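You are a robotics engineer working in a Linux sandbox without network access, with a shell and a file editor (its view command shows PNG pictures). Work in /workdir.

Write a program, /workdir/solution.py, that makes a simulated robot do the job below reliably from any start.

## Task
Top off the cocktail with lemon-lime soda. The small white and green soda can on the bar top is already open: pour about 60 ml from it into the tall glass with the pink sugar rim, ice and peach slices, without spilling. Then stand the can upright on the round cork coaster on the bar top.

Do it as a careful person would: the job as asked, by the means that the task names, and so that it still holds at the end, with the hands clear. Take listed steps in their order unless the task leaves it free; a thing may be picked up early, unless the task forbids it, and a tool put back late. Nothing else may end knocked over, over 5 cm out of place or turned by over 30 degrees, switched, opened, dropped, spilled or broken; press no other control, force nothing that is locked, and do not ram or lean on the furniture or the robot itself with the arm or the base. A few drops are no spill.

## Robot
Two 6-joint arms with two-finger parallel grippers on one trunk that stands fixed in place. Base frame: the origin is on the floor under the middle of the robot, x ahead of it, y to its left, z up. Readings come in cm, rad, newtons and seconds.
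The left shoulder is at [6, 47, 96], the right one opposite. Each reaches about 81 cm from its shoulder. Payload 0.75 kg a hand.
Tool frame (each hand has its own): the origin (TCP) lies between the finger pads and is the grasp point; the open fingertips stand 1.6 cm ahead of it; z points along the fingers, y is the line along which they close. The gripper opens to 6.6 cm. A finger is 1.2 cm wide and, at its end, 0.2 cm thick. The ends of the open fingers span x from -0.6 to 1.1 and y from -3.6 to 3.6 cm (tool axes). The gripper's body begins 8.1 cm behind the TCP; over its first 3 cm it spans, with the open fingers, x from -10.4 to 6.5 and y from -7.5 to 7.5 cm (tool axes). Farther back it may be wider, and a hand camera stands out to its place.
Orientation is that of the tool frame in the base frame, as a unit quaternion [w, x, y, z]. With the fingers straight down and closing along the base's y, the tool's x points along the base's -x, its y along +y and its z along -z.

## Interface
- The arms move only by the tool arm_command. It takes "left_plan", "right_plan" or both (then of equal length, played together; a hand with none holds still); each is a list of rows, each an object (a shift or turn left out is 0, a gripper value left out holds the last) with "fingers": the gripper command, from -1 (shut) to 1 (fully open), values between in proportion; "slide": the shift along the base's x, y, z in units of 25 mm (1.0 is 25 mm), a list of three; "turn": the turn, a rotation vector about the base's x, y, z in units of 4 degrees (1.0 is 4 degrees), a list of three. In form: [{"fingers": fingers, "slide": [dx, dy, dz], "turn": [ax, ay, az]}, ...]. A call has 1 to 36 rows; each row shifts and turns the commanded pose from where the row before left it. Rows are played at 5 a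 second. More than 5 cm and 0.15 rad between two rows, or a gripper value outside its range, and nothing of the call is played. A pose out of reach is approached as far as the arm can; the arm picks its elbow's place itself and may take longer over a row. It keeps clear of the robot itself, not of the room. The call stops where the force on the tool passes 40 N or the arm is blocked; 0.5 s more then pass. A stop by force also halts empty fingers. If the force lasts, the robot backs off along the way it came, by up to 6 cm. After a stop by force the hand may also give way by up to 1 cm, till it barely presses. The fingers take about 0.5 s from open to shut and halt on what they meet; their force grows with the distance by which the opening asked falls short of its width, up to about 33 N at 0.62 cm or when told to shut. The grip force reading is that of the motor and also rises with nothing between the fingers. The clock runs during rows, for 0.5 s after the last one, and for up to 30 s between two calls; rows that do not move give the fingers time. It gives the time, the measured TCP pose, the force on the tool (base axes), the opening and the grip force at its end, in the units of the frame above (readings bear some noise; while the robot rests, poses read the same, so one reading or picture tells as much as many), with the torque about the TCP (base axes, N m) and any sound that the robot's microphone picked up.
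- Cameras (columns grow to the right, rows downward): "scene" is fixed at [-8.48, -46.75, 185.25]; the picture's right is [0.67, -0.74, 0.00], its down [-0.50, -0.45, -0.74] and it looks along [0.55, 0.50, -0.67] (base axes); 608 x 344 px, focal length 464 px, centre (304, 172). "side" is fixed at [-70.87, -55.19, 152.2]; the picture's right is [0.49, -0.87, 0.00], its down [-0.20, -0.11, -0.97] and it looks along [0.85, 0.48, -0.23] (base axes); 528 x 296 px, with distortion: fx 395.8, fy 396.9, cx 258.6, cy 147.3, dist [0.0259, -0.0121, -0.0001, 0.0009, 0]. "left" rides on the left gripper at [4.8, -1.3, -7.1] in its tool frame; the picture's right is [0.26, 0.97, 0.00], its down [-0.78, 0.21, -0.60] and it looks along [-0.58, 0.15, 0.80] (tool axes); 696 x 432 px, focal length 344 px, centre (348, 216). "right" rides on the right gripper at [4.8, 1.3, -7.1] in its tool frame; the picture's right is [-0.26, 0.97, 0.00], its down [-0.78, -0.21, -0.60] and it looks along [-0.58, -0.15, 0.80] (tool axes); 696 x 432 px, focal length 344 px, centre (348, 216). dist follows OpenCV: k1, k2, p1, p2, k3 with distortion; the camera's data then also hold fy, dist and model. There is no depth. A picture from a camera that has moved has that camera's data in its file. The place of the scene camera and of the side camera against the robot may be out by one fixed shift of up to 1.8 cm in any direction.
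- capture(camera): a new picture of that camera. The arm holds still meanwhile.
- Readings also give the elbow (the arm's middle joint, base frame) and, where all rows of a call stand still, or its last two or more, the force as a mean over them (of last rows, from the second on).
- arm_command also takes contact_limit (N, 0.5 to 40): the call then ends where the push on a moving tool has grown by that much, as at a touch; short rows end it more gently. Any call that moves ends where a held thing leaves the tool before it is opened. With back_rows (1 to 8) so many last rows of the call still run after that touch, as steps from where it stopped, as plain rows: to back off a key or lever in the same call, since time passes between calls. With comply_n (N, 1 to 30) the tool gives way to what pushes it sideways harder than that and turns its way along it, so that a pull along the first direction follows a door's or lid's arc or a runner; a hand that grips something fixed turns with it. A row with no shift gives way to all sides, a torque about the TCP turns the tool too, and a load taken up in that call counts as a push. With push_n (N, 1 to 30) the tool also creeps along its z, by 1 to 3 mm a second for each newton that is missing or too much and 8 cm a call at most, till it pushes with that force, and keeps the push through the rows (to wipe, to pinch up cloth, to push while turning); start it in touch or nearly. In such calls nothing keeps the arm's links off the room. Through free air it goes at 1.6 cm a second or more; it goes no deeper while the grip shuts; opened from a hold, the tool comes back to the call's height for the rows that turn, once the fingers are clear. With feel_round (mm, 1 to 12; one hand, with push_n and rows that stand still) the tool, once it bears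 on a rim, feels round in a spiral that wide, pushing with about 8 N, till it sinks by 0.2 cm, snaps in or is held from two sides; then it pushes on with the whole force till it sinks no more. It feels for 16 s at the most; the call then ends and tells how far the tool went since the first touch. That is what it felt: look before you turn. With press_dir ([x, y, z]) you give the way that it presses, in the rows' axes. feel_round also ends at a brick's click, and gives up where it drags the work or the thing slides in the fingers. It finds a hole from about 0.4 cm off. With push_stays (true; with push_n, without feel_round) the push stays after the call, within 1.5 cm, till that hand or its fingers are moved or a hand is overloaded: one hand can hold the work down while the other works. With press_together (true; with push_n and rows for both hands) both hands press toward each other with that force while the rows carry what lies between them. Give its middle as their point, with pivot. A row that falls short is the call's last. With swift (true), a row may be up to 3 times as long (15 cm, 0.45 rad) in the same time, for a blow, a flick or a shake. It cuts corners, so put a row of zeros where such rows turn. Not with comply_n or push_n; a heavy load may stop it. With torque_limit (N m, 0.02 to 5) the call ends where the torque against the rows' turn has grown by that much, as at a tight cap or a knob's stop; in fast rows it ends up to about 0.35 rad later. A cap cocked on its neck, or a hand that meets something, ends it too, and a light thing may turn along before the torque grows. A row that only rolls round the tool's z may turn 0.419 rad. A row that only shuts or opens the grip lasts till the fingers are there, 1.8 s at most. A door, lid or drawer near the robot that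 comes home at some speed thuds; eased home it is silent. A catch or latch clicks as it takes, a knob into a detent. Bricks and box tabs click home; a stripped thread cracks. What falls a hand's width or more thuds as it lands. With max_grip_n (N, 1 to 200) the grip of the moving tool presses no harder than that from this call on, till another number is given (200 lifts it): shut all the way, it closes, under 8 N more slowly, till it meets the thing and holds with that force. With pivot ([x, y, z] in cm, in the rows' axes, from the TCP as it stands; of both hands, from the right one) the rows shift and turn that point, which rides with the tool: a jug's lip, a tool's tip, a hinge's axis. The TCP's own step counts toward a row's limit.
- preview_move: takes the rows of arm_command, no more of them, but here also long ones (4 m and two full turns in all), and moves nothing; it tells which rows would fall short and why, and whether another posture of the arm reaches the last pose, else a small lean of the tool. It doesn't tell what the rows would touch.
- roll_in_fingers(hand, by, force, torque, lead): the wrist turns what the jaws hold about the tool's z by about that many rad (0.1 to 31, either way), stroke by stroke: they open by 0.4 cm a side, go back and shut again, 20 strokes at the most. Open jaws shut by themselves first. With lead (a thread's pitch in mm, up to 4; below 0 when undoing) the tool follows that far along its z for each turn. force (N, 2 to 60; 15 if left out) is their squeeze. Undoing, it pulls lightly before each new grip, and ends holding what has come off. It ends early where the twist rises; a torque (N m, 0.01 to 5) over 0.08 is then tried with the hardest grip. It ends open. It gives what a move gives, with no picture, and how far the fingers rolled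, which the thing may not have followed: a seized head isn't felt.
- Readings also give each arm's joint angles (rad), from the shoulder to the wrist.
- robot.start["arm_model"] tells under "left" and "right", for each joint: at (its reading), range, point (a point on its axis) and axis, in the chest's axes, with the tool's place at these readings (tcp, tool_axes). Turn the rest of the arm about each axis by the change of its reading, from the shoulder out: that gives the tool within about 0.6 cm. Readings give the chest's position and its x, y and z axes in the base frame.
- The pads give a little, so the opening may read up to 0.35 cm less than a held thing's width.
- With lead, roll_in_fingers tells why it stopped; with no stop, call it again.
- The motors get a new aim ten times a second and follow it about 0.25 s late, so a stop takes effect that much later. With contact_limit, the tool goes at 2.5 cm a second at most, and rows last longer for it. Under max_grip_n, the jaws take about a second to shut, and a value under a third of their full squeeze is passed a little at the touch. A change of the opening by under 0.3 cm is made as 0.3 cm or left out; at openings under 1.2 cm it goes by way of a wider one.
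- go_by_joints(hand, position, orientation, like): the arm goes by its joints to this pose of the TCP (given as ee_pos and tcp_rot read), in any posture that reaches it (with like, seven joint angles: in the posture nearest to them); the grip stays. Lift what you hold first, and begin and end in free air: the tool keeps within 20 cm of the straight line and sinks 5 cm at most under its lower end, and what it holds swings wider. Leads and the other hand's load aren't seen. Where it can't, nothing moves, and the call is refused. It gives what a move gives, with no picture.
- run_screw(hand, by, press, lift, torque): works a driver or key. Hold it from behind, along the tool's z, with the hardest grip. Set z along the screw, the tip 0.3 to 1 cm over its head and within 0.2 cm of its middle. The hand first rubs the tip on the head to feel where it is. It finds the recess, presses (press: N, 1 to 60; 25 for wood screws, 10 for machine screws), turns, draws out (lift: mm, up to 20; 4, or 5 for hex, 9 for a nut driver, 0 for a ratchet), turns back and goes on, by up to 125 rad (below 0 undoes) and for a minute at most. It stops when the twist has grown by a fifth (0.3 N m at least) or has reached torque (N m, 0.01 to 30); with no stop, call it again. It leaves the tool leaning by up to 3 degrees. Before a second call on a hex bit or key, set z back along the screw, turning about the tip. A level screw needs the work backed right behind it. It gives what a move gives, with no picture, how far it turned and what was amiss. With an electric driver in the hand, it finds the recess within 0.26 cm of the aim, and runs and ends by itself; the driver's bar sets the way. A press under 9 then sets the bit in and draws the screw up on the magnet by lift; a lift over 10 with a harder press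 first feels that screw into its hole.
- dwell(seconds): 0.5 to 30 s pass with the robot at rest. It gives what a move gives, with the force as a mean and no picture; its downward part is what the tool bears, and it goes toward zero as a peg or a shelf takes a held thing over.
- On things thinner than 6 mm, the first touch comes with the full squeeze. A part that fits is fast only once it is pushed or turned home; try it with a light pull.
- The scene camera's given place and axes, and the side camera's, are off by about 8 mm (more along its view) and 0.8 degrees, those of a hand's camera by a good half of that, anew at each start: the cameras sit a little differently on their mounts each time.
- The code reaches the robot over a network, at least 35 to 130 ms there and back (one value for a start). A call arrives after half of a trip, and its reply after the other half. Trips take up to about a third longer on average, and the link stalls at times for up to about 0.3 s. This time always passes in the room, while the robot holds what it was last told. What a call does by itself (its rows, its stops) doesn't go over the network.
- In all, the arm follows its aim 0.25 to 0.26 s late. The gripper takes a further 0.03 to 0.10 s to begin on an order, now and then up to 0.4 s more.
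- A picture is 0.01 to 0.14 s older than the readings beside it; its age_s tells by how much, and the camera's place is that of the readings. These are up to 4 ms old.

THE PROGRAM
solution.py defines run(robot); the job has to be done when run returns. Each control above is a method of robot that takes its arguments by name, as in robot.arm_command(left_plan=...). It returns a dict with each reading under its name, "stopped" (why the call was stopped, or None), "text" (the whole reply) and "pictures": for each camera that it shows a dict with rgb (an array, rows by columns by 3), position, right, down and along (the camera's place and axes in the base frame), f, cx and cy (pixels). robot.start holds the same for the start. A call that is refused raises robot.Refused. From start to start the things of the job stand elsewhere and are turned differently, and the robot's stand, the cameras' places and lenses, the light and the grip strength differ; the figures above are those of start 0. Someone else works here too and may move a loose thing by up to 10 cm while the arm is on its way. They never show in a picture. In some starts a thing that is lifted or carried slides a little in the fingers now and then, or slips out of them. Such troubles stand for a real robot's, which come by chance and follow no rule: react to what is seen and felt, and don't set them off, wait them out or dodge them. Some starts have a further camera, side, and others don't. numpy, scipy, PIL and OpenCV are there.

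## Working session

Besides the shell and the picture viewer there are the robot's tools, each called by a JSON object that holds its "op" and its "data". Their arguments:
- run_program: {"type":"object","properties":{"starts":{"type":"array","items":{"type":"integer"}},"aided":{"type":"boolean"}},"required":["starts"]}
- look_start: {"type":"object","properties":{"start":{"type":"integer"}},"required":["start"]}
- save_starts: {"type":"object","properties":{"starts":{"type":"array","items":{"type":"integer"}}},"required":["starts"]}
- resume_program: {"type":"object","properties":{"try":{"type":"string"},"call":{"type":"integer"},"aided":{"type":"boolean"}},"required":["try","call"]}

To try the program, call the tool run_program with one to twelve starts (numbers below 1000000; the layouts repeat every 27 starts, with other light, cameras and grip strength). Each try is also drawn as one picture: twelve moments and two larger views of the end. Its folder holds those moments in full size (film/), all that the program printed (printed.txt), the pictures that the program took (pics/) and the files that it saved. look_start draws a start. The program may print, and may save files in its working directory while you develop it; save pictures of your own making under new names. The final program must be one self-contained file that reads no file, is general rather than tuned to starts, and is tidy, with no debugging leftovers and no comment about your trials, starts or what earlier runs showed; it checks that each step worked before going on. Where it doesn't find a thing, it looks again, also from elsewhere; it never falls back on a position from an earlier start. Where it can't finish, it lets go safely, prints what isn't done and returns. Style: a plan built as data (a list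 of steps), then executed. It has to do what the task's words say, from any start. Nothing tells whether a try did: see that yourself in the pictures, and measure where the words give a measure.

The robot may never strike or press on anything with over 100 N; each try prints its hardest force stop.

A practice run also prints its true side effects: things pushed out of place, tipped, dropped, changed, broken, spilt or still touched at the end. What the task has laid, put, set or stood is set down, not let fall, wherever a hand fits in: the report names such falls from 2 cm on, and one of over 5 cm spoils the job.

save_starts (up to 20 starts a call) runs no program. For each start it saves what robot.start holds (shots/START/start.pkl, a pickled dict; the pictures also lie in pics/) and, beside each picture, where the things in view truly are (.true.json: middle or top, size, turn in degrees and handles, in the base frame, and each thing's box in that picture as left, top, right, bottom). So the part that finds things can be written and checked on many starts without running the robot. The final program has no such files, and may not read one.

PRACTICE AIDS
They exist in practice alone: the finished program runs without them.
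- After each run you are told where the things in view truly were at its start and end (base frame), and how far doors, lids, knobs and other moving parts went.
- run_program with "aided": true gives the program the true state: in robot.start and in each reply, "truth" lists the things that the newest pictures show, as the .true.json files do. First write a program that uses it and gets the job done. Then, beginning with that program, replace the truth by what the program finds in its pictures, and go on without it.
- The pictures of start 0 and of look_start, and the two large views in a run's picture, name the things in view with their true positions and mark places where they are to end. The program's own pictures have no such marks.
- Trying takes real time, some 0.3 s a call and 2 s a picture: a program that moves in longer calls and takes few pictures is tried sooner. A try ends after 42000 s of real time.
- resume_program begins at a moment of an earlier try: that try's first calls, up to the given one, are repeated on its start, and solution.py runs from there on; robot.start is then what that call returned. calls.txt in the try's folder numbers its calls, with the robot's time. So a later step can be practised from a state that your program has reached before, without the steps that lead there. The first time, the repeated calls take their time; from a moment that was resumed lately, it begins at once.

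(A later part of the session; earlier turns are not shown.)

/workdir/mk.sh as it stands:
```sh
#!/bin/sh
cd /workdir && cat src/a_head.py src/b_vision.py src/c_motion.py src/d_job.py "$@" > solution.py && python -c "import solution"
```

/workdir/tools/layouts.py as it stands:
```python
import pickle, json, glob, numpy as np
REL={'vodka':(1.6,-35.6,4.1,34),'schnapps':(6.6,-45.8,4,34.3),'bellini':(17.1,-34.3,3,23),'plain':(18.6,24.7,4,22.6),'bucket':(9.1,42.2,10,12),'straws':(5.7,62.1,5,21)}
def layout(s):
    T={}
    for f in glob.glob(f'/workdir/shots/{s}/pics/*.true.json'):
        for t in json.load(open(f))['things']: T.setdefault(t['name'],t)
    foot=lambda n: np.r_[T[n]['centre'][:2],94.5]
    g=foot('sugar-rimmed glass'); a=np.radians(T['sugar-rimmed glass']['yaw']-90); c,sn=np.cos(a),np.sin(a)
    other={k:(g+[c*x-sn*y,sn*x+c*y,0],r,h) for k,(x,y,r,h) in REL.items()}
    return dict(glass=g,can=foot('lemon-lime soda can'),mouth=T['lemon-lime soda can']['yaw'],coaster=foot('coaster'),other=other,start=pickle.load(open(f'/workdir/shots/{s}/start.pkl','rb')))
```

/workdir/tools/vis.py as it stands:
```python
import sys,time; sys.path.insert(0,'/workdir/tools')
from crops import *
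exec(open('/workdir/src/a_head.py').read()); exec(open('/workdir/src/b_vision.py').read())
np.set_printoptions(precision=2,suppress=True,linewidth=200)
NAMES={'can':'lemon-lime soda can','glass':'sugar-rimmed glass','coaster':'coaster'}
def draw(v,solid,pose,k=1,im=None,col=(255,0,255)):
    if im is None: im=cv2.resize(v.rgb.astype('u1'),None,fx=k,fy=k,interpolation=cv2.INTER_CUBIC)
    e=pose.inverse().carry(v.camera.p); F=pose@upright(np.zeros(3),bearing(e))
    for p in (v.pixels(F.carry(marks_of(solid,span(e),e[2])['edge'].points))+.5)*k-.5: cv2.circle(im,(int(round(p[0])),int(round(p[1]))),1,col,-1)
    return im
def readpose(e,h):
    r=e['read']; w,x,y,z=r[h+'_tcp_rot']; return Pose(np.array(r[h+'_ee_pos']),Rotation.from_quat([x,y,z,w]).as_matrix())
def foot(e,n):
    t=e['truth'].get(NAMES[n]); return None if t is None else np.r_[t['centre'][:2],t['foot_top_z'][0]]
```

```bash
cd /workdir && cat src/d_job.py
```

```text
# ---------------------------------------------------------------- the job

AMOUNT = 60.0
RIM = 22.6                              # height of the glass
LIP = np.array([2.5, 0.0, 9.9])         # where the soda leaves the can, in the can's frame
GRIP_HEIGHT = 5.3
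POUR_PITCH, FAR_PITCH, TURN_PITCH = 30.0, 23.0, 48.0    # dip of the fingers to pour, to reach far, to turn the can
MOUTH_ASIDE = 84.0                      # turn from the fingers' heading to the mouth, for pouring
LAST_TILT = 88.0
FLOW = 4.5                              # ml that the can gives for one more degree, at the most

# Least score of a true find, for the scene camera and for a hand's camera.
FAR_SCORE = {"can": 0.66, "glass": 0.72, "coaster": 0.5}
NEAR_SCORE = {"can": 0.76, "glass": 1.0, "coaster": 0.5}

# The drink's level in the glass, between the ice, and the soda added at that level.
LEVELS, VOLUMES = np.array([(5.7, 0), (8.7, 22), (10.2, 40), (11.5, 57), (13.0, 82), (18.0, 190)]).T

# The lip's way at each tilt: how far before the glass's middle, nearer the shoulder, and over the rim.
POUR_WAY = np.array([(0, 6.0, 4.5, 10.0), (6, 4.6, 2.0, 10.5), (13, 3.2, 0, 10.4), (22, 3.0, 0, 8.7), (32, 3.0, 0, 7.1),
                     (40, 3.0, 0, 6.2), (50, 3.0, 0, 5.5), (60, 3.0, 0, 5.0), (75, 2.8, 0, 4.6), (90, 2.6, 0, 4.3)])

# A viewpoint: turn from the arm's own direction, distance, and dip of the line of sight.
BAR_VIEWS = [(0, 44, 35), (0, 38, 42), (0, 32, 52), (0, 52, 30), (0, 60, 26)]
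LID_VIEWS = [(0, 24, 48), (25, 26, 45), (-20, 26, 45), (0, 27, 42), (0, 31, 36), (0, 36, 32)]
COASTER_VIEWS = [(-10, 31, 32), (-10, 36, 30), (-25, 33, 32), (10, 36, 30), (-10, 42, 28), (0, 48, 26)]


class Job:
    """What is known of the bar, and the actions and checks that the plan is made of."""

    def __init__(self, robot):
        self.robot = robot
        self.hand, self.eye = Arm(robot, "right"), Arm(robot, "left")
        self.places = {}      # foot of each thing, as the scene camera maps it
        self.can = None       # pose of the standing can as the pouring hand sees it, x to its mouth
        self.label = None     # the look of the can in a good grip
        self.towards = None   # heading of the pour
        self.tilt = 0.0       # of the can over the glass
        self.steepest = 0.0   # the most it has been tilted
        self.poured = 0.0
        self.placed = False   # the can was seen to stand on the coaster

    # ---- checks

    def missing(self):
        return [solid for solid in (GLASS, CAN, COASTER) if solid.name not in self.places]

    def holds(self):
        return self.hand.held is not None

    def holds_well(self):
        return self.holds() and self.label is not None

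    def topped_off(self):
        return self.poured >= AMOUNT - 5.0

    def hands_clear(self):
        return not self.holds() and all(gap(arm.pose, arm.rest)[0] < 5.0 for arm in (self.hand, self.eye))

    # ---- getting about

    def where(self, solid, arm):
        return self.places[solid.name] + arm.offset

    def obstacles(self, arm, can=True):
        other = self.eye if arm is self.hand else self.hand
        balls = [other.balls(other.q)]
        if "glass" in self.places:
            balls.append(ball_row(*self.where(GLASS, arm) + np.outer((2.0, 21.0), UP), 4.2))
        if can and "can" in self.places and not self.holds():
            balls.append(ball_row(*self.where(CAN, arm) + np.outer((2.5, 7.5), UP), 3.4))
        return np.vstack(balls)

    def travel(self, arm, goal):
        if max(gap(arm.aim, goal)) > 0.1:
            path = arm.route(goal, self.obstacles(arm))
            if path is None:
                raise Failed("the %s arm has no clear way" % arm.name)
            arm.follow(path)

    def face(self, arm, target, viewpoints, angle):
        """Go to the first clear viewpoint; the target then shows between the fingers, angle degrees off their line."""
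        lens = LENS * (1.0, arm.inward, 1.0)
        ray = unit(pitched(-angle) @ UP - (0.0, 0.14 * arm.inward, 0.0))
        for turn, distance, dip in viewpoints:
            pose = hand_pose(target, arm.radial(target) - arm.inward * turn, dip + angle)
            pose = pose.shifted(-pose.R @ (lens + distance * ray))
            path = arm.reach(pose.p) > 18.0 and arm.route(pose, self.obstacles(arm))
            if path and arm.clearance(arm.chain.trace(path, arm.q)[-1:], self.obstacles(arm)) > 6.0:
                arm.follow(path)
                arm.settle(1.0, 2)
                return
        raise Failed("the %s arm has no clear viewpoint" % arm.name)

    def clear_hands(self):
        for arm in (self.eye, self.hand):
            self.travel(arm, arm.rest)

    # ---- looking

    def view(self, arm):
        picture = self.robot.capture(camera=arm.name)["pictures"][arm.name]
        return View(picture, arm.pose.R @ arm.mount)

    def seek(self, view, solid, offset, depth, sway):
        """Best pose and score of a thing near its mapped place, or anywhere if it has none."""
        place = self.places.get(solid.name)
        middle, spread = (WORK_MIDDLE, WORK_SPREAD) if place is None else (place, (14.0, 14.0))
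        return view.find(solid, upright(middle + offset), (*spread, depth), sway)

    def note(self, solid, foot):
        self.places[solid.name] = np.r_[foot[:2], BAR]

    def survey(self, solids):
        """Map what the scene camera shows of the solids; returns those."""
        view, shown = View(self.robot.capture(camera="scene")["pictures"]["scene"]), []
        for solid in solids:
            pose, score = self.seek(view, solid, 0.0, 0.0, 0.0)
            unmoved = solid.name in self.places and span(pose.p - self.places[solid.name]) < 0.7
            if score > FAR_SCORE[solid.name] * (0.7 if unmoved else 1.0):
                self.note(solid, pose.p)
                shown.append(solid)
        return shown

    def look_over(self, arm, target):
        """Map what a hand's camera shows of the bar; a thing mapped before gives the arm's offset."""
        self.face(arm, target + 7.0 * UP, BAR_VIEWS, 30)
        view, anchors = self.view(arm), self.survey([GLASS, CAN, COASTER])
        solids = [GLASS, COASTER] if self.holds() else [GLASS, COASTER, CAN]
        fits = [(solid, *self.seek(view, solid, arm.offset, 3.0, 3.0)) for solid in solids]
        seen = [(solid, pose) for solid, pose, score in fits if score > NEAR_SCORE[solid.name]]
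        arm.offset = next((pose.p - self.places[solid.name] for solid, pose in seen if solid in anchors), arm.offset)
        for solid, pose in seen:
            self.note(solid, pose.p - arm.offset)

    def find_things(self):
        """Map the things with the scene camera and from each free hand, and choose the hand to pour."""
        self.survey(self.missing())
        for arm in (self.eye, self.hand):
            if arm.held is None:
                self.look_over(arm, np.mean(list(self.places.values()) or [WORK_MIDDLE], axis=0))
                for aside in (-22.0, 22.0):
                    if self.missing():
                        self.look_over(arm, WORK_MIDDLE + (-8.0, arm.inward * aside, 0.0))
                self.travel(arm, arm.rest)
        if self.missing():
            raise Failed("the %s is not in sight" % self.missing()[0].name)
        if not self.holds():
            self.hand, self.eye = sorted((self.hand, self.eye),
                                         key=lambda arm: max(map(arm.reach, self.places.values())))

    def sight(self, arm, solid, point, viewpoints, angle):
        """Find a thing from close by, following it if it was moved; returns the view and its pose."""
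        for first in (0, 0, 1, 2):
            expected = self.where(solid, arm)
            self.face(arm, expected + point, viewpoints[first:], angle)
            view, anchors = self.view(arm), self.survey([GLASS] if solid is GLASS else [GLASS, solid])
            pose, score = self.seek(view, solid, arm.offset, 4.0, 4.0)
            if score > NEAR_SCORE[solid.name]:
                near = span(pose.p - expected) < 4.0
                if solid in anchors or (near and arm is self.eye):
                    arm.offset = pose.p - self.places[solid.name]
                self.note(solid, pose.p - arm.offset)
                if near:
                    return view, pose
        del self.places[solid.name]
        raise Failed("the %s is not where it was" % solid.name)

    def check_grip(self):
        if self.label.likeness(self.view(self.hand)) < 0.5:
            self.label = None
            raise Failed("the can has slid in the fingers")

    def watch(self, view, solid, standing, point, spread, gain):
        """Find the held can by a standing thing, and take what a point of the can is out into the
        arm's offset. Returns the size of that error."""
        arm = self.hand
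        self.check_grip()
        seen, score = view.find(solid, standing, (3.0, 3.0, 1.0), 1.0)
        if score < 0.8 * NEAR_SCORE[solid.name] or span(seen.p - standing.p) > 1.5:
            raise Failed("the %s is not where it was" % solid.name)
        frame, felt = standing @ upright(-self.where(solid, arm)), arm.pose @ arm.held
        can, score = view.find(CAN, frame @ felt, (spread,) * 3, 4.0)
        if score < (0.45 if spread <= 3.0 else 0.65):
            raise Failed("the can does not show by the %s" % solid.name)
        error = (frame.inverse() @ can).carry(point) - felt.carry(point)
        depth = unit(can.p - view.camera.p)     # the direction in which a picture tells least
        error += (0.5 * np.clip(error @ depth, -2.5, 2.5) - error @ depth) * depth
        arm.offset = arm.offset - gain * error
        return np.linalg.norm(error)

    # ---- taking the can

    def read_lid(self):
        """Find the can and its mouth, from more sides as long as the lid is in doubt."""
        scores = np.zeros(len(YAWS))
        for first in range(4):
            view, pose = self.sight(self.hand, CAN, 7.0 * UP, LID_VIEWS[first:], 28)
            scores += view.mouth(pose)
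            yaw = YAWS[scores.argmax()]
            self.can = pose @ upright(np.zeros(3), yaw)
            if scores.max() - scores[np.abs(wrap(YAWS - yaw)) > 25].max() > 0.1:
                return

    def grasp_pose(self, azimuth, pitch, back):
        """Tool pose for a grasp of the standing can, back cm before it."""
        level = self.can @ upright(np.zeros(3), -bearing(self.can.R[:, 0]))
        return level @ hand_pose(GRIP_HEIGHT * UP + (0.5 - back) * heading(azimuth), azimuth, pitch)

    def free_azimuths(self, pitch):
        """Headings from which the can may be grasped with room to spare, and the easiest of them."""
        arm, effort = self.hand, {}
        for turn in range(-20, 71, 5):
            azimuth = arm.radial(self.can.p) - arm.inward * turn
            before, grasp = (self.grasp_pose(azimuth, pitch, back) for back in (9.5, 0.0))
            way = [arm.within_reach(pose) for pose in (before.shifted(8 * UP), before, grasp, grasp.shifted(5 * UP))]
            track = arm.chain.trace(arm.arc(arm.aim, way[0], 6, 15) + way, arm.q)
            if (track and arm.slack(grasp) > -3.0 * self.holds() and min(q[WRIST] for q in track[-3:]) > 0.4
                    and arm.clearance(track[-4:], self.obstacles(arm, can=False)) > 3.0):
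                effort[azimuth] = abs(turn - 30) + 30.0 * max(3.0 - arm.slack(grasp), 0.0)
        if not effort:
            raise Failed("there is no room for the hand beside the can's place")
        return np.array(list(effort)), min(effort, key=effort.get)

    def grasp(self, azimuth, pitch):
        """Close in on the can, looking at every stop, and shut the fingers on it."""
        arm = self.hand
        self.travel(arm, arm.within_reach(self.grasp_pose(azimuth, max(pitch, 40), 9.5).shifted(8 * UP)))
        for back, raised, allowed in ((9.5, 2.0, 4.5), (5.5, 0.0, 2.5), (4.0, 0.0, 1.0)):
            arm.move(self.grasp_pose(azimuth, max(pitch, 20 * raised), back).shifted(raised * UP))
            arm.settle(0.3 + 0.2 * raised)
            view = self.view(arm)
            if raised:
                error, score = view.mount_error(arm.pose)
                if score > 0.55:
                    arm.mount = arm.mount - error
                    view.camera = view.camera.shifted(-arm.pose.R @ error)
            seen, score = view.find(CAN, self.can, (5, 5, 3) if raised else (3, 3, 1.5), 4 if raised else 2)
            if score < 0.85 or span(seen.p - self.can.p) > allowed:
                self.back_off(9.5 - back)
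                raise Failed("the can is not where it was")
            self.can = seen
        arm.move(self.grasp_pose(azimuth, pitch, 0.0), 0.7)
        arm.settle()
        arm.grip(-1)
        if arm.opening < LEAST_GRIP:
            raise Failed("the fingers missed the can")
        held = arm.pose.inverse() @ self.can
        arm.held = held.shifted([0.0, -held.carry(GRIP_HEIGHT * UP)[1], 0.0])

    def turn_can(self, angle):
        """Turn the can where it stands, by as much of the angle as one grasp allows."""
        arm, (free, easiest) = self.hand, self.free_azimuths(TURN_PITCH)
        angle = np.clip(angle, -np.ptp(free), np.ptp(free))
        middle = np.clip(easiest, free.min() + abs(angle) / 2, free.max() - abs(angle) / 2)
        self.grasp(middle - angle / 2, TURN_PITCH)
        arm.lift(2.5)
        lifted = arm.aim @ arm.held
        arm.follow([lifted @ upright(np.zeros(3), turn) @ arm.held.inverse()
                    for turn in np.linspace(0.0, angle, int(abs(angle) / 3) + 2)[1:]])
        self.set_down(2.5)

    def take_can(self):
        """Lift the can; before the pour, with its mouth beside the finger that will lie below."""
        arm, self.label = self.hand, None
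        self.put_back()
        far = arm.reach(self.where(GLASS, arm)) > 61.0 or arm.reach(self.where(COASTER, arm)) > 68.0
        pitch = FAR_PITCH if far else POUR_PITCH
        for _ in range(5):
            self.read_lid()
            free, easiest = self.free_azimuths(pitch)
            wanted = easiest if self.topped_off() else bearing(self.can.R[:, 0]) - arm.inward * MOUTH_ASIDE
            nearest = free[np.abs(wrap(free - wanted)).argmin()]
            if abs(wrap(nearest - wanted)) <= 10:
                self.can = self.can @ upright(np.zeros(3), nearest - wanted)
                self.grasp(nearest, pitch)
                self.label = Label(self.view(arm), arm.pose @ arm.held)
                arm.lift(6.0)
                self.check_grip()
                return
            self.turn_can(wrap(easiest - wanted))
        raise Failed("the can's mouth cannot be turned the right way")

    # ---- pouring

    def pouring_pose(self, tilt):
        """Tool pose that puts the can's lip on its way over the glass."""
        before, nearer, height = (np.interp(tilt, POUR_WAY[:, 0], column) for column in POUR_WAY.T[1:])
        glass = self.where(GLASS, self.hand)
        lip = glass + (RIM + height) * UP - before * heading(self.towards) - nearer * self.hand.outward(glass)
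        axes = yawed(self.towards) @ pitched(tilt)
        return Pose(lip - axes @ LIP, axes) @ self.hand.held.inverse()

    def approach_glass(self):
        """Pick a heading in which the arm can go through the whole tilt, and wait short of the glass."""
        arm, choices = self.hand, []
        outward = arm.outward(self.where(GLASS, arm))
        for turn in (35, 28, 21, 14, 7, 0, -10):
            self.towards = bearing(outward) + arm.inward * (MOUTH_ASIDE - turn)
            way = [self.pouring_pose(tilt) for tilt in np.linspace(0, LAST_TILT, 18)]
            waiting = arm.within_reach(way[0].shifted(2.0 * UP - 5.5 * outward))
            if arm.chain.trace(arm.arc(arm.aim, waiting, 6, 15) + way, arm.q):
                choices.append((min(3.0, *map(arm.slack, way)), turn, self.towards, waiting))
        if not choices:
            raise Failed("the arm cannot tilt the can over the glass")
        self.towards, waiting = max(choices)[2:]
        self.travel(arm, waiting)

    def tilt_to(self, tilt, step=1.5):
        way = [self.pouring_pose(angle) for angle in np.linspace(self.tilt, tilt, int(abs(tilt - self.tilt) / step) + 2)]
        self.tilt, self.steepest = max(self.tilt, tilt), max(self.steepest, tilt)
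        self.hand.follow(self.hand.line(self.hand.aim, way[0], 0.7)[:-1] + way[1:])
        self.tilt = tilt

    def line_up(self):
        """Bring the can beside the glass under the other hand's camera; returns that view and the glass in it."""
        eye = self.eye
        self.survey([GLASS])
        self.approach_glass()
        middle = 15.5 * UP + 2.0 * heading(bearing(self.hand.pose.p - self.where(GLASS, self.hand)))
        turn = np.clip(abs(wrap(self.towards - eye.radial(self.where(GLASS, eye)))) - 146.0, -15.0, 30.0)
        far = [(turn - 20.0 + more, distance, 3) for more in (0, 10, 20) for distance in (44, 48, 52)]
        near = [(turn - less, distance, 3) for less in (0, 8, 16) for distance in (33, 37, 42, 48)]
        glass = self.sight(eye, GLASS, middle, far, 36)[1]
        for _ in range(3):
            self.approach_glass()
            if self.watch(self.view(eye), GLASS, glass, LIP, 6.0, 1.0) < 2.0:
                break
        self.tilt_to(0.0)
        view, glass = self.sight(eye, GLASS, middle, near, 36)
        return view, view.find(GLASS, glass, (1.0, 1.0, 1.0), 2.0)[0]

    def pour(self):
        """Tilt step by step, ever more finely, until the level shows the amount; a lip out of place
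        is corrected before the can is tilted further."""
        view, glass = self.line_up()
        gauge, error, waits = Gauge(view, glass), self.watch(view, GLASS, glass, LIP, 3.0, 0.8), 0
        level = first = np.interp(self.poured, VOLUMES, LEVELS)
        dry = max(22.0, self.steepest - 6.0)
        while self.poured < AMOUNT - 2.0 and self.tilt < LAST_TILT:
            waits = (waits + 1) * (error > 1.2)
            if waits > 3:
                raise Failed("the can cannot be lined up with the glass")
            step = max(np.clip(0.9 * (AMOUNT - self.poured) / FLOW, 0.7, 3.5), min(dry - self.tilt, 11.0)) * (not waits)
            self.tilt_to(min(self.tilt + step, LAST_TILT))
            self.robot.dwell(seconds=1.0)
            view = self.view(self.eye)
            seen = gauge.level(view, level - 0.3)
            if seen is not None:
                level, self.poured = seen, np.interp(seen, LEVELS, VOLUMES)
            elif level > first + 0.5:
                self.poured += 0.8 * FLOW * step
            error = self.watch(view, GLASS, glass, LIP, 3.0, 0.8 if self.tilt < 25.0 else 0.5)
        self.tilt_to(0.0, 2.5)
        seen = gauge.level(self.view(self.eye), level - 0.3)
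        if seen is not None:
            self.poured = np.interp(seen, LEVELS, VOLUMES)

    # ---- leaving the can

    def back_off(self, distance):
        arm = self.hand
        arm.move(arm.aim.shifted(-distance * heading(bearing(arm.aim.R[:, 2])) + UP), 1.0)
        arm.lift(8.0, 1.5)

    def let_go(self):
        arm = self.hand
        if self.holds():
            self.note(CAN, (arm.pose @ arm.held).p - arm.offset)
        arm.held = None
        arm.grip(1)
        self.back_off(8.0)

    def set_down(self, height):
        """Lower the can from about this height until it stands, and let go."""
        self.hand.move(self.hand.aim.shifted((1.3 - height) * UP), 0.5)
        self.hand.touch_down()
        self.let_go()

    def hover(self, solid, height, azimuth=None):
        """Hold the can upright over a thing's place; returns the heading of the fingers."""
        arm, self.can = self.hand, upright(self.where(solid, self.hand))
        grip, arrived = upright(np.zeros(3), -bearing(arm.held.R[2])) @ arm.held.inverse(), azimuth is not None
        if not arrived:
            azimuth = self.free_azimuths(lean(grip.R[:, 2]) - 90.0)[1]
        over = arm.within_reach(upright(self.can.p + height * UP, azimuth) @ grip)
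        if arrived:
            arm.move(over)
        else:
            self.travel(arm, over)
        arm.settle()
        return azimuth

    def stand_on_coaster(self):
        coaster, azimuth = self.sight(self.eye, COASTER, 4.0 * UP, COASTER_VIEWS, 34)[1], None
        for height, spread in ((8.0, 6.0), (4.0, 3.5), (3.0, 2.5)):
            azimuth = self.hover(COASTER, height, azimuth)
            self.watch(self.view(self.eye), COASTER, coaster, np.zeros(3), spread, 1.0)
        self.hover(COASTER, 3.0, azimuth)
        self.set_down(2.4)
        view = self.view(self.eye)
        coaster, cork = view.find(COASTER, coaster, (3.0, 3.0, 0.3), 1.0)
        can, score = view.find(CAN, coaster.shifted(0.6 * UP), (5.0, 5.0, 0.5), 2.0)
        self.placed = cork > 0.35 and score > NEAR_SCORE["can"] and span(can.p - coaster.p) < 2.2
        if not self.placed:
            raise Failed("the can does not stand well on the coaster")

    # ---- setbacks

    def recover(self):
        """Get the can upright and the hand free of the bar, and the other hand out of its way."""
        arm = self.hand
        if self.holds() and self.tilt > 0.0:
            arm.offset = arm.offset + UP
            self.tilt_to(0.0, 2.5)
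        self.tilt = 0.0
        low = arm.aim.p[2] < BAR + arm.offset[2] + 10.0
        if self.holds() and low:
            arm.lift(5.0)
        elif not self.holds() and (low or arm.opening < 6.2):
            self.let_go()
        self.travel(self.eye, self.eye.rest)

    def put_back(self):
        """Stand a held can where it was taken from, however far it has slid."""
        arm = self.hand
        if self.holds():
            if np.linalg.norm((arm.pose @ arm.held).p - self.where(CAN, arm) - 4.0 * UP) > 5.0:
                self.hover(CAN, 7.0)
            arm.touch_down()
            self.let_go()


# ---------------------------------------------------------------- the plan

Step = namedtuple("Step", "task action done")
PLAN = [
    Step("find the glass, the can and the coaster", Job.find_things, lambda job: not job.missing()),
    Step("take the can", Job.take_can, lambda job: job.holds_well() or job.placed),
    Step("pour 60 ml into the glass", Job.pour, Job.topped_off),
    Step("stand the can on the coaster", Job.stand_on_coaster, lambda job: job.placed),
    Step("clear the hands", Job.clear_hands, lambda job: job.placed and job.hands_clear()),
]
ATTEMPTS = 8


def attempt(job, action):
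    """Do an action; returns whether it went through."""
    try:
        action(job)
        return True
    except (Failed, job.robot.Refused) as trouble:
        print("Setback: %s." % trouble)
        return False


def run(robot):
    """Always work on the first step whose check fails, so that what is undone is done again."""
    job, attempts = Job(robot), Counter()
    while True:
        left = [step for step in PLAN if not step.done(job)]
        if not left or attempts[left[0]] == ATTEMPTS:
            break
        attempts[left[0]] += 1
        if not attempt(job, left[0].action):
            attempt(job, Job.recover)
    print("About %.0f ml of soda are in the glass." % job.poured)
    if left:
        attempt(job, Job.put_back)
        attempt(job, Job.clear_hands)
        print("Not done: %s." % "; ".join(step.task for step in left))
```

```bash
cd /workdir && cat src/dev_log.py && cat tools/fake.py && cat tools/t_own.py && cat tools/show.py && cat tools/brief.sh; ls runs | tail -30
```

```text
# ---- development only
import pickle as _pk, traceback as _tb
np.set_printoptions(precision=2, suppress=True, linewidth=160)
_N={'can':'lemon-lime soda can','glass':'sugar-rimmed glass','coaster':'coaster'}
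class Spy:
    def __init__(s, robot):
        s._r = robot; s.start = robot.start; s.Refused = robot.Refused; s.log = []; s.tag = ''; s.last = robot.start; s.n = 0; s.notes = {}
        s.truth = {t['name']: t for t in robot.start.get('truth', [])}; s.now={}; s.out=open('dev.txt','w')
    def say(s,*a): print(s.n,*a,file=s.out,flush=True)
    def __getattr__(s, name):
        f = getattr(s._r, name)
        def call(**k):
            o = f(**k); s.n += 1
            if name == 'capture':
                s.now = {t['name']: t for t in o.get('truth', []) if t['name'] in _N.values()}
                s.truth.update(s.now)
                s.log.append(dict(tag=s.tag, n=s.n, cam=k['camera'], pic=o['pictures'][k['camera']], truth=s.now, notes=dict(s.notes), fits=[],
                                  read={a: b for a, b in s.last.items() if a not in ('pictures', 'text', 'truth', 'arm_model')}))
            elif 'clock' in o:
                s.last = o
                odd = [l for l in o['text'].split('\n') if not l.startswith(('left', 'right', 'chest', 'clock','stops so'))]
                if odd or o['stopped']: s.say('  CALL', o['stopped'], odd)
            return o
        return call
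    def save(s): _pk.dump(s.log, open('log.pkl', 'wb'))
    def true(s,n):
        t=s.now.get(_N[n]); return None if t is None else np.array(t['centre'])
def instrument(spy):
    def tagged(cls,name):
        f=getattr(cls,name)
        def g(self,*a,**k):
            old=spy.tag; spy.tag=name; spy.say('>',name,*[round(float(x),1) for x in a if isinstance(x,(int,float))])
            try: return f(self,*a,**k)
            except Failed as e: spy.say('  FAILED',name,e); raise
            finally: spy.tag=old
        setattr(cls,name,g)
    for n in ('find_things','look_over','read_lid','grasp','turn_can','take_can','let_go','approach_glass','line_up','pour','stand_on_coaster','clear_hands','recover','put_back'):
        if hasattr(Job,n): tagged(Job,n)
    PLAN[:]=[x._replace(action=getattr(Job,x.action.__name__)) for x in PLAN]
    init=View.__init__
    def i(self,*a):
        init(self,*a); self.entry=spy.log[-1]
    View.__init__=i
    find=View.find
    def f(self,solid,guess,spread,sway=0.):
        p,sc=find(self,solid,guess,spread,sway); T=self.entry['truth'].get(_N[solid.name]); t=T and np.array(T['centre']); mid=p.carry(UP*solid.profile[-1][1]/2)
        self.entry['fits'].append((solid.name,tuple(p),sc,tuple(guess),spread,sway,tuple(self.camera)))
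        spy.say('  ',self.entry['cam'],solid.name,'%.2f'%sc,'moved',p.p-guess.p,'lean %.0f'%lean(p.R[:,2]),*([] if t is None else ['err',mid-t,'tilt',T['tilt']])); return p,sc
    View.find=f
    mouth=View.mouth
    def m(self,can):
        r=mouth(self,can); y=YAWS[r.argmax()]; spy.say('   mouth %.0f lead %.2f'%(wrap(y),r.max()-r[np.abs(wrap(YAWS-y))>25].max()),self.entry['truth'].get(_N['can'],{}).get('yaw')); return r
    View.mouth=m
    lv=Gauge.level
    def l(self,view,lowest):
        r=lv(self,view,lowest); view.entry['wall']=self.wall
        now,marks=view.sample(view.log,self.wall),[]
        for wall in (now,now-self.before):
            for shade,contrast in ((wall[...,0],0.03),(wall[...,0]-wall[...,1],0.01)):
                dip=gaussian_filter1d(shade,7.0,axis=0)-gaussian_filter1d(shade,2.0,axis=0); marks.append(np.tanh(uniform_filter1d(dip,3,axis=1)/contrast).mean(axis=1))
        E=np.mean(marks,0); H=self.HEIGHTS; i=E.argmax()
        spy.say('   LEVEL',r and round(r,2),'best %.2f (%.2f, next %.2f)'%(H[i],E[i],E[np.abs(H-H[i])>.45].max())); return r
    Gauge.level=l
    me=View.mount_error
    def e(self,tool):
        r=me(self,tool); spy.say('   mount',r[0],'%.2f'%r[1]); return r
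    View.mount_error=e
    td=Arm.touch_down
    def t(self):
        z=self.aim.p[2]; l=self.pose.p[2]-z
        try: td(self)
        finally: spy.say('   touch sank %.1f lag %.2f -> %.2f'%(z-self.aim.p[2],l,self.pose.p[2]-self.aim.p[2]),spy.last[self.name+'_contact_force'])
    Arm.touch_down=t
    lk=Label.likeness
    def k(self,view):
        r=lk(self,view); spy.say('   label %.2f'%r); return r
    Label.likeness=k
    gr=Arm.grip
    def g(self,x):
        gr(self,x); spy.say('   grip',x,self.opening,self.pose.p-self.aim.p)
    Arm.grip=g
def checkpoint(j,name,**more):
    r=j.robot; j.robot=j.hand.robot=j.eye.robot=None
    def plain(x):
        if isinstance(x,Pose): return ('POSE',x.p,x.R)
        if isinstance(x,(Job,Arm,Chain)): return ('OBJ',type(x).__name__,{k:plain(v) for k,v in x.__dict__.items()})
        return x
    _pk.dump((plain(j),{k:plain(v) for k,v in more.items()}),open(name+'.ck','wb')); j.robot=j.hand.robot=j.eye.robot=r; print('checkpoint',name,'after call',r.n)
def restore(robot,path):
    def real(x):
        if isinstance(x,tuple) and len(x) and isinstance(x[0],str) and x[0]=='POSE': return Pose(x[1],x[2])
        if isinstance(x,tuple) and len(x) and isinstance(x[0],str) and x[0]=='OBJ':
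            o=object.__new__(globals()[x[1]]); o.__dict__.update({k:real(v) for k,v in x[2].items()}); return o
        return x
    j,more=_pk.load(open(path,'rb')); j=real(j); j.robot=j.hand.robot=j.eye.robot=robot; return j,{k:real(v) for k,v in more.items()}
_watch=Job.watch
def _w(self,view,solid,standing,point,spread,gain):
    A=self.hand; felt=A.pose@A.held; rel=felt.carry(4.95*UP)-self.where(solid,A)
    spy=self.robot; t,g=spy.true('can'),spy.true(solid.name); r=_watch(self,view,solid,standing,point,spread,gain)
    if t is not None and g is not None:
        true=t-g+solid.profile[-1][1]/2*UP
        spy.say('   WATCH tilt %.0f seen %.1f true err'%(self.tilt,r),true-rel,'->',true-((A.pose@A.held).carry(4.95*UP)-self.where(solid,A)),'grip %.1f/%.1f'%(A.held.inverse().p[2],np.linalg.norm(A.pose.p-t)),'F %.0f'%np.linalg.norm(spy.last[A.name+'_contact_force']),'elb %.2f'%A.q[3])
    return r
Job.watch=_w

_run=run
DUMP=False
def run(robot):
    spy=Spy(robot); instrument(spy)
    if DUMP:
        soc=Job.stand_on_coaster
        def d(j): dump(j); soc(j)
        PLAN[3]=PLAN[3]._replace(action=d)
    try: _run(spy)
    except Exception: _tb.print_exc()
    finally: spy.save(); print('calls',spy.n,'clock',spy.last['clock'])
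"""Offline kinematic check with stubbed vision."""
import sys,types,time; sys.path.insert(0,'/workdir'); sys.path.insert(0,'/workdir/tools')
import solution as S
from solution import *
from layouts import layout
np.set_printoptions(precision=1,suppress=True,linewidth=200)
class Fake:
    class Refused(Exception): pass
    def __init__(s,L,events=()):
        s.L=L; s.start=L['start']; s.arms={n:Arm(s,n) for n in('left','right')}; s.tag=''; s.calls=0; s.t=0
        s.things={'glass':upright(L['glass']),'coaster':upright(L['coaster']),'can':upright(L['can'],L['mouth'])}; s.worst={}; s.maxtilt=0; s.events=list(events); s.notes=[]
        s.other=np.vstack([np.vstack([ball_row(p+2*UP,p+17*UP,r),ball_row(p+19*UP,p+(h-1)*UP,1.8)]) if h>30 else ball_row(p+2*UP,p+(h-r/2)*UP,r) if r<8 else np.vstack([np.r_[p+7*heading(a)+9*UP,3.5] for a in range(0,360,30)]) for p,r,h in L['other'].values()])
    def reply(s,stopped=None):
        o={'stopped':stopped,'clock':s.t}
        for n,a in s.arms.items():
            x,y,z,w=Rotation.from_matrix(a.pose.R).as_quat(); o.update({n+'_ee_pos':a.pose.p,n+'_tcp_rot':[w,x,y,z],n+'_joint angles':a.q,n+'_grip_width':a.opening})
        return o
    def rec(s,k,v):
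        if v<s.worst.get(k,(99,))[0]: s.worst[k]=(v,s.tag)
    def arm_command(s,**k):
        (n,rows),=k.items(); n=n[:-5]; a=s.arms[n]; b=s.arms['left' if n=='right' else 'right']; s.calls+=1
        for e in list(s.events):
            if e(s,a)==True:
                s.events.remove(e)
                if a.held is None and a.opening<6: a.commanded=a.pose; return s.reply('the held thing left the tool')
        for r in rows:
            s.t+=.2
            if 'fingers' in r:
                if r['fingers']>0:
                    a.opening=6.59
                    if a.held is not None: c=s.things['can']; s.things['can']=upright(c.p,bearing(c.R[:,0]))
                    a.held=None
                elif np.linalg.norm(s.things['can'].carry(5.3*UP)-a.pose.p)<2: a.opening=5.4; a.held=a.pose.inverse()@s.things['can']
                else: a.opening=0
                continue
            a.commanded=Pose(a.commanded.p+2.5*np.array(r['slide']),spin(np.radians(4)*np.array(r['turn']))@a.commanded.R); a.pose=a.commanded
            if a.held is not None:
                c=a.pose@a.held; floor=BAR+0.6*(span(c.p-s.things['coaster'].p)<5); a.pose=a.pose.shifted(max(0,floor-c.p[2])*UP); s.things['can']=c=a.pose@a.held; s.maxtilt=max(s.maxtilt,lean(c.R[:,2]))
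            q=a.chain.inverse(a.pose,a.q); assert q is not None,'unreachable'; s.rec('elbow',q[3]); s.rec('wrist',q[5]); s.rec('jump',-np.abs(q-a.q).max()); a.q=q
            s.rec('arm',a.clearance([q],b.balls(b.q))); s.rec('things',a.clearance([q],s.other)); B=a.balls(q)[:len(HAND_BALLS)+5]; s.rec('bar',(B[:,2]-B[:,3]).min()-BAR)
            g=s.things['glass'].p
            if lean(s.things['can'].R[:,2])<4 or a.held is None: s.rec('glass',a.clearance([q],ball_row(g+2*UP,g+21*UP,4.2)))
            if a.held is None and s.tag not in('grasp','let_go','recover') and b.held is None: c=s.things['can'].p; s.rec('can',a.clearance([q],ball_row(c+2.5*UP,c+7.5*UP,3.4)))
        return s.reply()
    def dwell(s,seconds): s.t+=seconds
    def capture(s,camera):
        p=dict(s.start['pictures'][camera],robot=s,cam=camera)
        if camera!='scene':
            a=s.arms[camera]; h=Arm(s,camera).pose; c=a.pose@h.inverse()@Pose(np.array(p['position']),np.array([p['right'],p['down'],p['along']]).T); p.update(position=c.p,right=c.R[:,0],down=c.R[:,1],along=c.R[:,2])
        return {'pictures':{camera:p}}
MASK={n:np.load(f'/workdir/tools/mask_{n}.npy') for n in('left','right')}
DIST={n:cv2.distanceTransform((m==0).astype('u1'),cv2.DIST_L2,3) for n,m in MASK.items()}
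def init(v,p,shift=0.):
    v.camera=Pose(np.array(p['position'])+shift,np.array([p['right'],p['down'],p['along']]).T); v.focal,v.centre=p['f'],np.array([p['cx'],p['cy']]); v.r=p['robot']; v.cam=p['cam']; v.size=p['rgb'].shape[1::-1]
def find(v,solid,guess,spread,sway=0.):
    t=v.r.things[solid.name]; px=v.pixels(t.carry([UP*.5,UP*(solid.profile[-1][1]-.5)]))
    ok=(px>0).all() and (px<v.size).all() and (np.abs(t.p-guess.p)<=np.array(spread)+.7).all() and not(v.cam=='scene' and solid.name in v.r.hidden)
    if v.r.tag=='look_over' and v.cam!='scene': v.r.notes.append(v.cam[0]+solid.name[:2]+'-+'[int(ok)])
    if v.cam!='scene' and v.r.tag in('line_up','pour','stand_on_coaster'):
        a=np.linspace(0,6.28,24)[:,None]; P=np.array(solid.profile); z=np.linspace(0,P[-1,1],12); u=v.pixels(t.carry(circle(np.interp(z,P[:,1],P[:,0]),z,a).reshape(-1,3))).round().astype(int)
        ins=(u>=0).all(1)&(u<v.size).all(1); v.r.rec('vis'+solid.name[:2],10*(1-MASK[v.cam][u[ins,1],u[ins,0]]).sum()/len(u))
        if v.r.tag!='stand_on_coaster': k=('far' if span(v.camera.p-v.r.things['glass'].p)>40 else 'near')+solid.name[:2]; v.r.rec(k+'F',DIST[v.cam][u[ins,1],u[ins,0]].min()); v.r.rec(k+'T',min(u[:,1].min(),(v.size[1]-u[:,1]).min()))
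    if not ok: return guess,0.2
    ax=np.cross(guess.R[:,2],t.R[:,2]); return Pose(t.p,spin(ax)@guess.R),1.1
View.__init__=init; View.find=find; View.mount_error=lambda v,t:(np.zeros(3),.8)
View.mouth=lambda v,c:np.exp(-(wrap(YAWS-bearing(v.r.things['can'].R[:,0]))/10)**2)
Label.__init__=lambda l,v,c:setattr(l,'h',v.r.arms[v.cam].pose.inverse()@v.r.things['can'])
Label.likeness=lambda l,v:1-np.linalg.norm((v.r.arms[v.cam].pose@l.h).p-v.r.things['can'].p)
Gauge.__init__=lambda g,v,G:None
Gauge.level=lambda g,v,low:np.interp(max(0,v.r.maxtilt-v.r.onset)*3.7,VOLUMES,LEVELS)
S.SHOULDER_LAG=S.LOAD_SAG=0
for n in('look_over','read_lid','grasp','turn_can','let_go','take_can','approach_glass','line_up','pour','stand_on_coaster','clear_hands','recover','find_things','put_back'):
    def wrapit(f,n):
        def g(j,*a,**k):
            old=j.robot.tag; j.robot.tag=n; j.robot.job=j
            if n=='turn_can': j.robot.notes.append('T')
            try:
                r=f(j,*a,**k)
                if n=='line_up': j.robot.notes.append('rel%.0f d%.0f'%(abs(wrap(j.towards-bearing(r[1].p-r[0].camera.p))),span(r[1].p-r[0].camera.p)))
                return r
            finally: j.robot.tag=old
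        return g
    setattr(Job,n,wrapit(getattr(Job,n),n))
S.PLAN[:]=[s._replace(action=getattr(Job,s.action.__name__)) for s in S.PLAN]
MARGIN=38
def go(s,events=(),hidden=(),onset=62,L=None):
    r=Fake(L or layout(s),events); r.hidden=hidden; r.onset=onset; out=[]; S.print=lambda *a:out.append(a[0])
    S.run(r); off=span(r.things['can'].p-r.things['coaster'].p)
    print(s,r.job.hand.name[0],'%.0fs'%r.t,'off %.1f'%off,' '.join(r.notes),'|',' '.join('%s %.2f(%s)'%(k,v,t[:6]) for k,(v,t) in r.worst.items() if v<{'arm':6,'things':5,'bar':2.5,'glass':3.5,'can':3,'jump':-.3,'elbow':.75,'wrist':.3}.get(k,MARGIN if k[:3] in('far','nea') else 9.8)),[o for o in out if not o.startswith(('About 5','About 6'))] or '',flush=True)
if __name__=='__main__':
    for s in range(int(sys.argv[1]),27,2): go(s)
from vis import *
ims=[];lab=[];L={}
for e in load('02[56]*',['own']):
    if e['cam']=='scene': continue
    n=e['notes']; T=readpose(e,e['cam']); v=View(e['pic'],T.R@n['mount']); H=Pose(*n['held'])
    if e['run'] not in L: L[e['run']]=Label(v,T@H); print()
    l=L[e['run']]; s=l.likeness(v)
    print('%.1f:%.2f'%(n['h']-5.3,s),end='  ')
    if e['run'][:3]=='026':
        ims.append(np.hstack([cv2.resize(e['pic']['rgb'][::-1,::-1][:,130:570],(165,162),interpolation=cv2.INTER_AREA),cv2.cvtColor((l.lines(v)[::-1]*127+128).astype('u1'),cv2.COLOR_GRAY2RGB)])); lab.append('%d %.1f'%(e['n'],n['h']-5.3))
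sheet(ims,8,'a',lab)
from vis import *
ims=[];lab=[]
for a in sys.argv[1:]:
  run,ns=a.split(':'); ns=[int(n) for n in ns.split(',')]
  for e in load(run):
    if e['n'] in ns:
        v=View(e['pic']); im=v.rgb.astype('u1'); s=''
        for f in e['fits']:
            v.camera=Pose(*f[-1]); im=draw(v,{'can':CAN,'glass':GLASS,'coaster':COASTER}[f[0]],Pose(*f[1]),1,im); s+=' %s %.2f'%(f[0],f[2])
        ims.append(im[::-1,::-1] if e['cam']!='scene' else cv2.resize(im,(696,432))); lab.append('%s %d'%(run,e['n'])+s)
sheet(ims,2,'a',lab)
#!/bin/sh
# brief.sh run : setbacks, watches, levels
cd /workdir/runs; for r in "$@"; do echo "== $r"; grep -v "scene \|> " $r/dev.txt | cut -c1-150; done
017_start7
017_start8
018_start1
019_start1
020_start17
021_start3
021_start4
021_start7
021_start8
022_start7
022_start8
023_start10
023_start26
023_start3
023_start4
023_start7
023_start9
024_start117
024_start144
024_start171
024_start36
024_start63
024_start90
025_start30
025_start39
025_start44
026_start35
026_start41
026_start42
026_start47
```

```bash
cd /workdir && ./mk.sh && cd tools && sed -i '/ims.append/d;/if e\[.run.\]\[:3\]/d;/^sheet/d' t_own.py && python t_own.py; echo; cd .. && (python tools/fake.py 0 > /tmp/f0 2>&1 & python tools/fake.py 1 > /tmp/f1 2>&1; wait; cat /tmp/f0 /tmp/f1 | sort -n)
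```

```text
0.0:1.00  
0.0:1.00  0.0:0.94  1.5:0.26  
0.0:1.00  0.0:0.95  1.5:0.14  
0.0:1.00  0.0:0.97  0.0:0.95  0.0:0.92  0.8:0.01  0.8:-0.00  1.8:0.11  1.8:0.10  2.8:0.12  2.8:0.12  4.1:0.07  4.1:0.06  
0.0:1.00  0.0:0.22  0.0:0.22  0.0:0.24  0.8:0.22  0.8:0.22  1.8:0.24  1.8:0.24  2.8:0.14  2.8:0.12  4.1:0.14  4.1:0.12  
0.0:1.00  0.0:0.97  0.0:0.94  0.0:0.88  0.8:0.16  0.8:0.16  1.8:0.22  1.8:0.21  2.8:0.06  2.8:0.04  4.1:0.03  4.1:0.02  
0.0:1.00  0.0:0.07  0.8:0.03  0.8:0.05  1.8:0.09  1.8:0.12  2.8:0.11  2.8:0.15  4.1:0.07  4.1:0.06  
0 r 144s off 0.0 lgl+ lco+ lca+ rgl+ rco+ rca+ T T rel136 d32 | elbow 0.69(look_o) bar 1.79(let_go) 
1 r 118s off 0.0 lgl+ lco+ lca+ rgl+ rco+ rca+ T rel136 d32 |  
2 r 142s off 0.0 lgl+ lco- lca+ rgl+ rco+ rca+ T T rel136 d32 | elbow 0.58(look_o) 
3 l 120s off 0.0 lgl+ lco+ lca+ rgl+ rco+ rca+ T rel136 d32 | elbow 0.63(grasp) 
4 r 143s off 0.0 lgl+ lco+ lca+ rgl+ rco+ rca+ T T rel134 d32 |  
5 r 121s off 0.0 lgl+ lco+ lca+ rgl+ rco+ rca+ T rel136 d32 |  
6 r 115s off 0.0 lgl+ lco+ lca+ rgl+ rco+ rca+ T rel136 d32 |  
7 r 125s off 0.2 lgl+ lco+ lca+ rgl+ rco+ rca+ T rel136 d32 | elbow 0.62(stand_) things 3.01(look_o) bar 1.79(let_go) 
8 l 100s off 0.0 lgl+ lco+ lca+ rgl+ rco+ rca+ rel136 d33 | elbow 0.55(stand_) arm 4.79(stand_) bar 1.79(let_go) glass 3.28(pour) 
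9 r 92s off 0.0 lgl+ lco+ lca+ rgl+ rco+ rca+ rel136 d32 |  
10 r 144s off 0.0 lgl+ lco+ lca+ rgl+ rco+ rca+ T T rel136 d32 |  
11 r 98s off 0.0 lgl+ lco+ lca+ rgl+ rco+ rca+ rel136 d32 | bar 1.79(let_go) 
12 r 118s off 0.0 lgl+ lco+ lca+ rgl+ rco+ rca+ T rel136 d32 |  
13 r 121s off 0.0 lgl+ lco+ lca+ rgl+ rco+ rca+ T rel136 d32 | elbow 0.65(look_o) 
14 r 98s off 0.0 lgl+ lco+ lca+ rgl+ rco+ rca+ rel136 d32 | elbow 0.68(approa) 
15 r 99s off 0.0 lgl+ lco+ lca+ rgl+ rco+ rca+ rel136 d32 | elbow 0.74(look_o) 
16 r 121s off 0.0 lgl+ lco+ lca+ rgl+ rco+ rca+ T rel136 d32 |  
17 r 96s off 0.0 lgl+ lco- lca+ rgl+ rco+ rca+ rel136 d32 |  
18 r 118s off 0.0 lgl+ lco+ lca+ rgl+ rco+ rca+ T rel136 d32 |  
19 r 113s off 0.0 lgl+ lco+ lca+ rgl+ rco+ rca+ T rel136 d32 |  
20 r 121s off 0.0 lgl+ lco+ lca+ rgl+ rco+ rca+ T rel136 d32 |  
21 r 142s off 0.0 lgl+ lco+ lca+ rgl+ rco+ rca+ T T rel136 d32 | elbow 0.68(look_o) 
22 r 121s off 0.0 lgl+ lco+ lca+ rgl+ rco+ rca+ T rel136 d32 |  
23 r 96s off 0.0 lgl+ lco+ lca+ rgl+ rco+ rca+ rel136 d32 |  
24 r 97s off 0.0 lgl+ lco+ lca+ rgl+ rco+ rca+ rel136 d32 |  
25 r 141s off 0.0 lgl+ lco+ lca+ rgl+ rco+ rca+ T T rel136 d32 | elbow 0.69(look_o) 
26 r 117s off 0.0 lgl+ lco+ lca+ rgl+ rco+ rca+ T rel136 d32 | glass 3.27(turn_c) 
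```

```bash
cd /workdir && ./mk.sh src/dev_log.py
```

```text
(no output)
```

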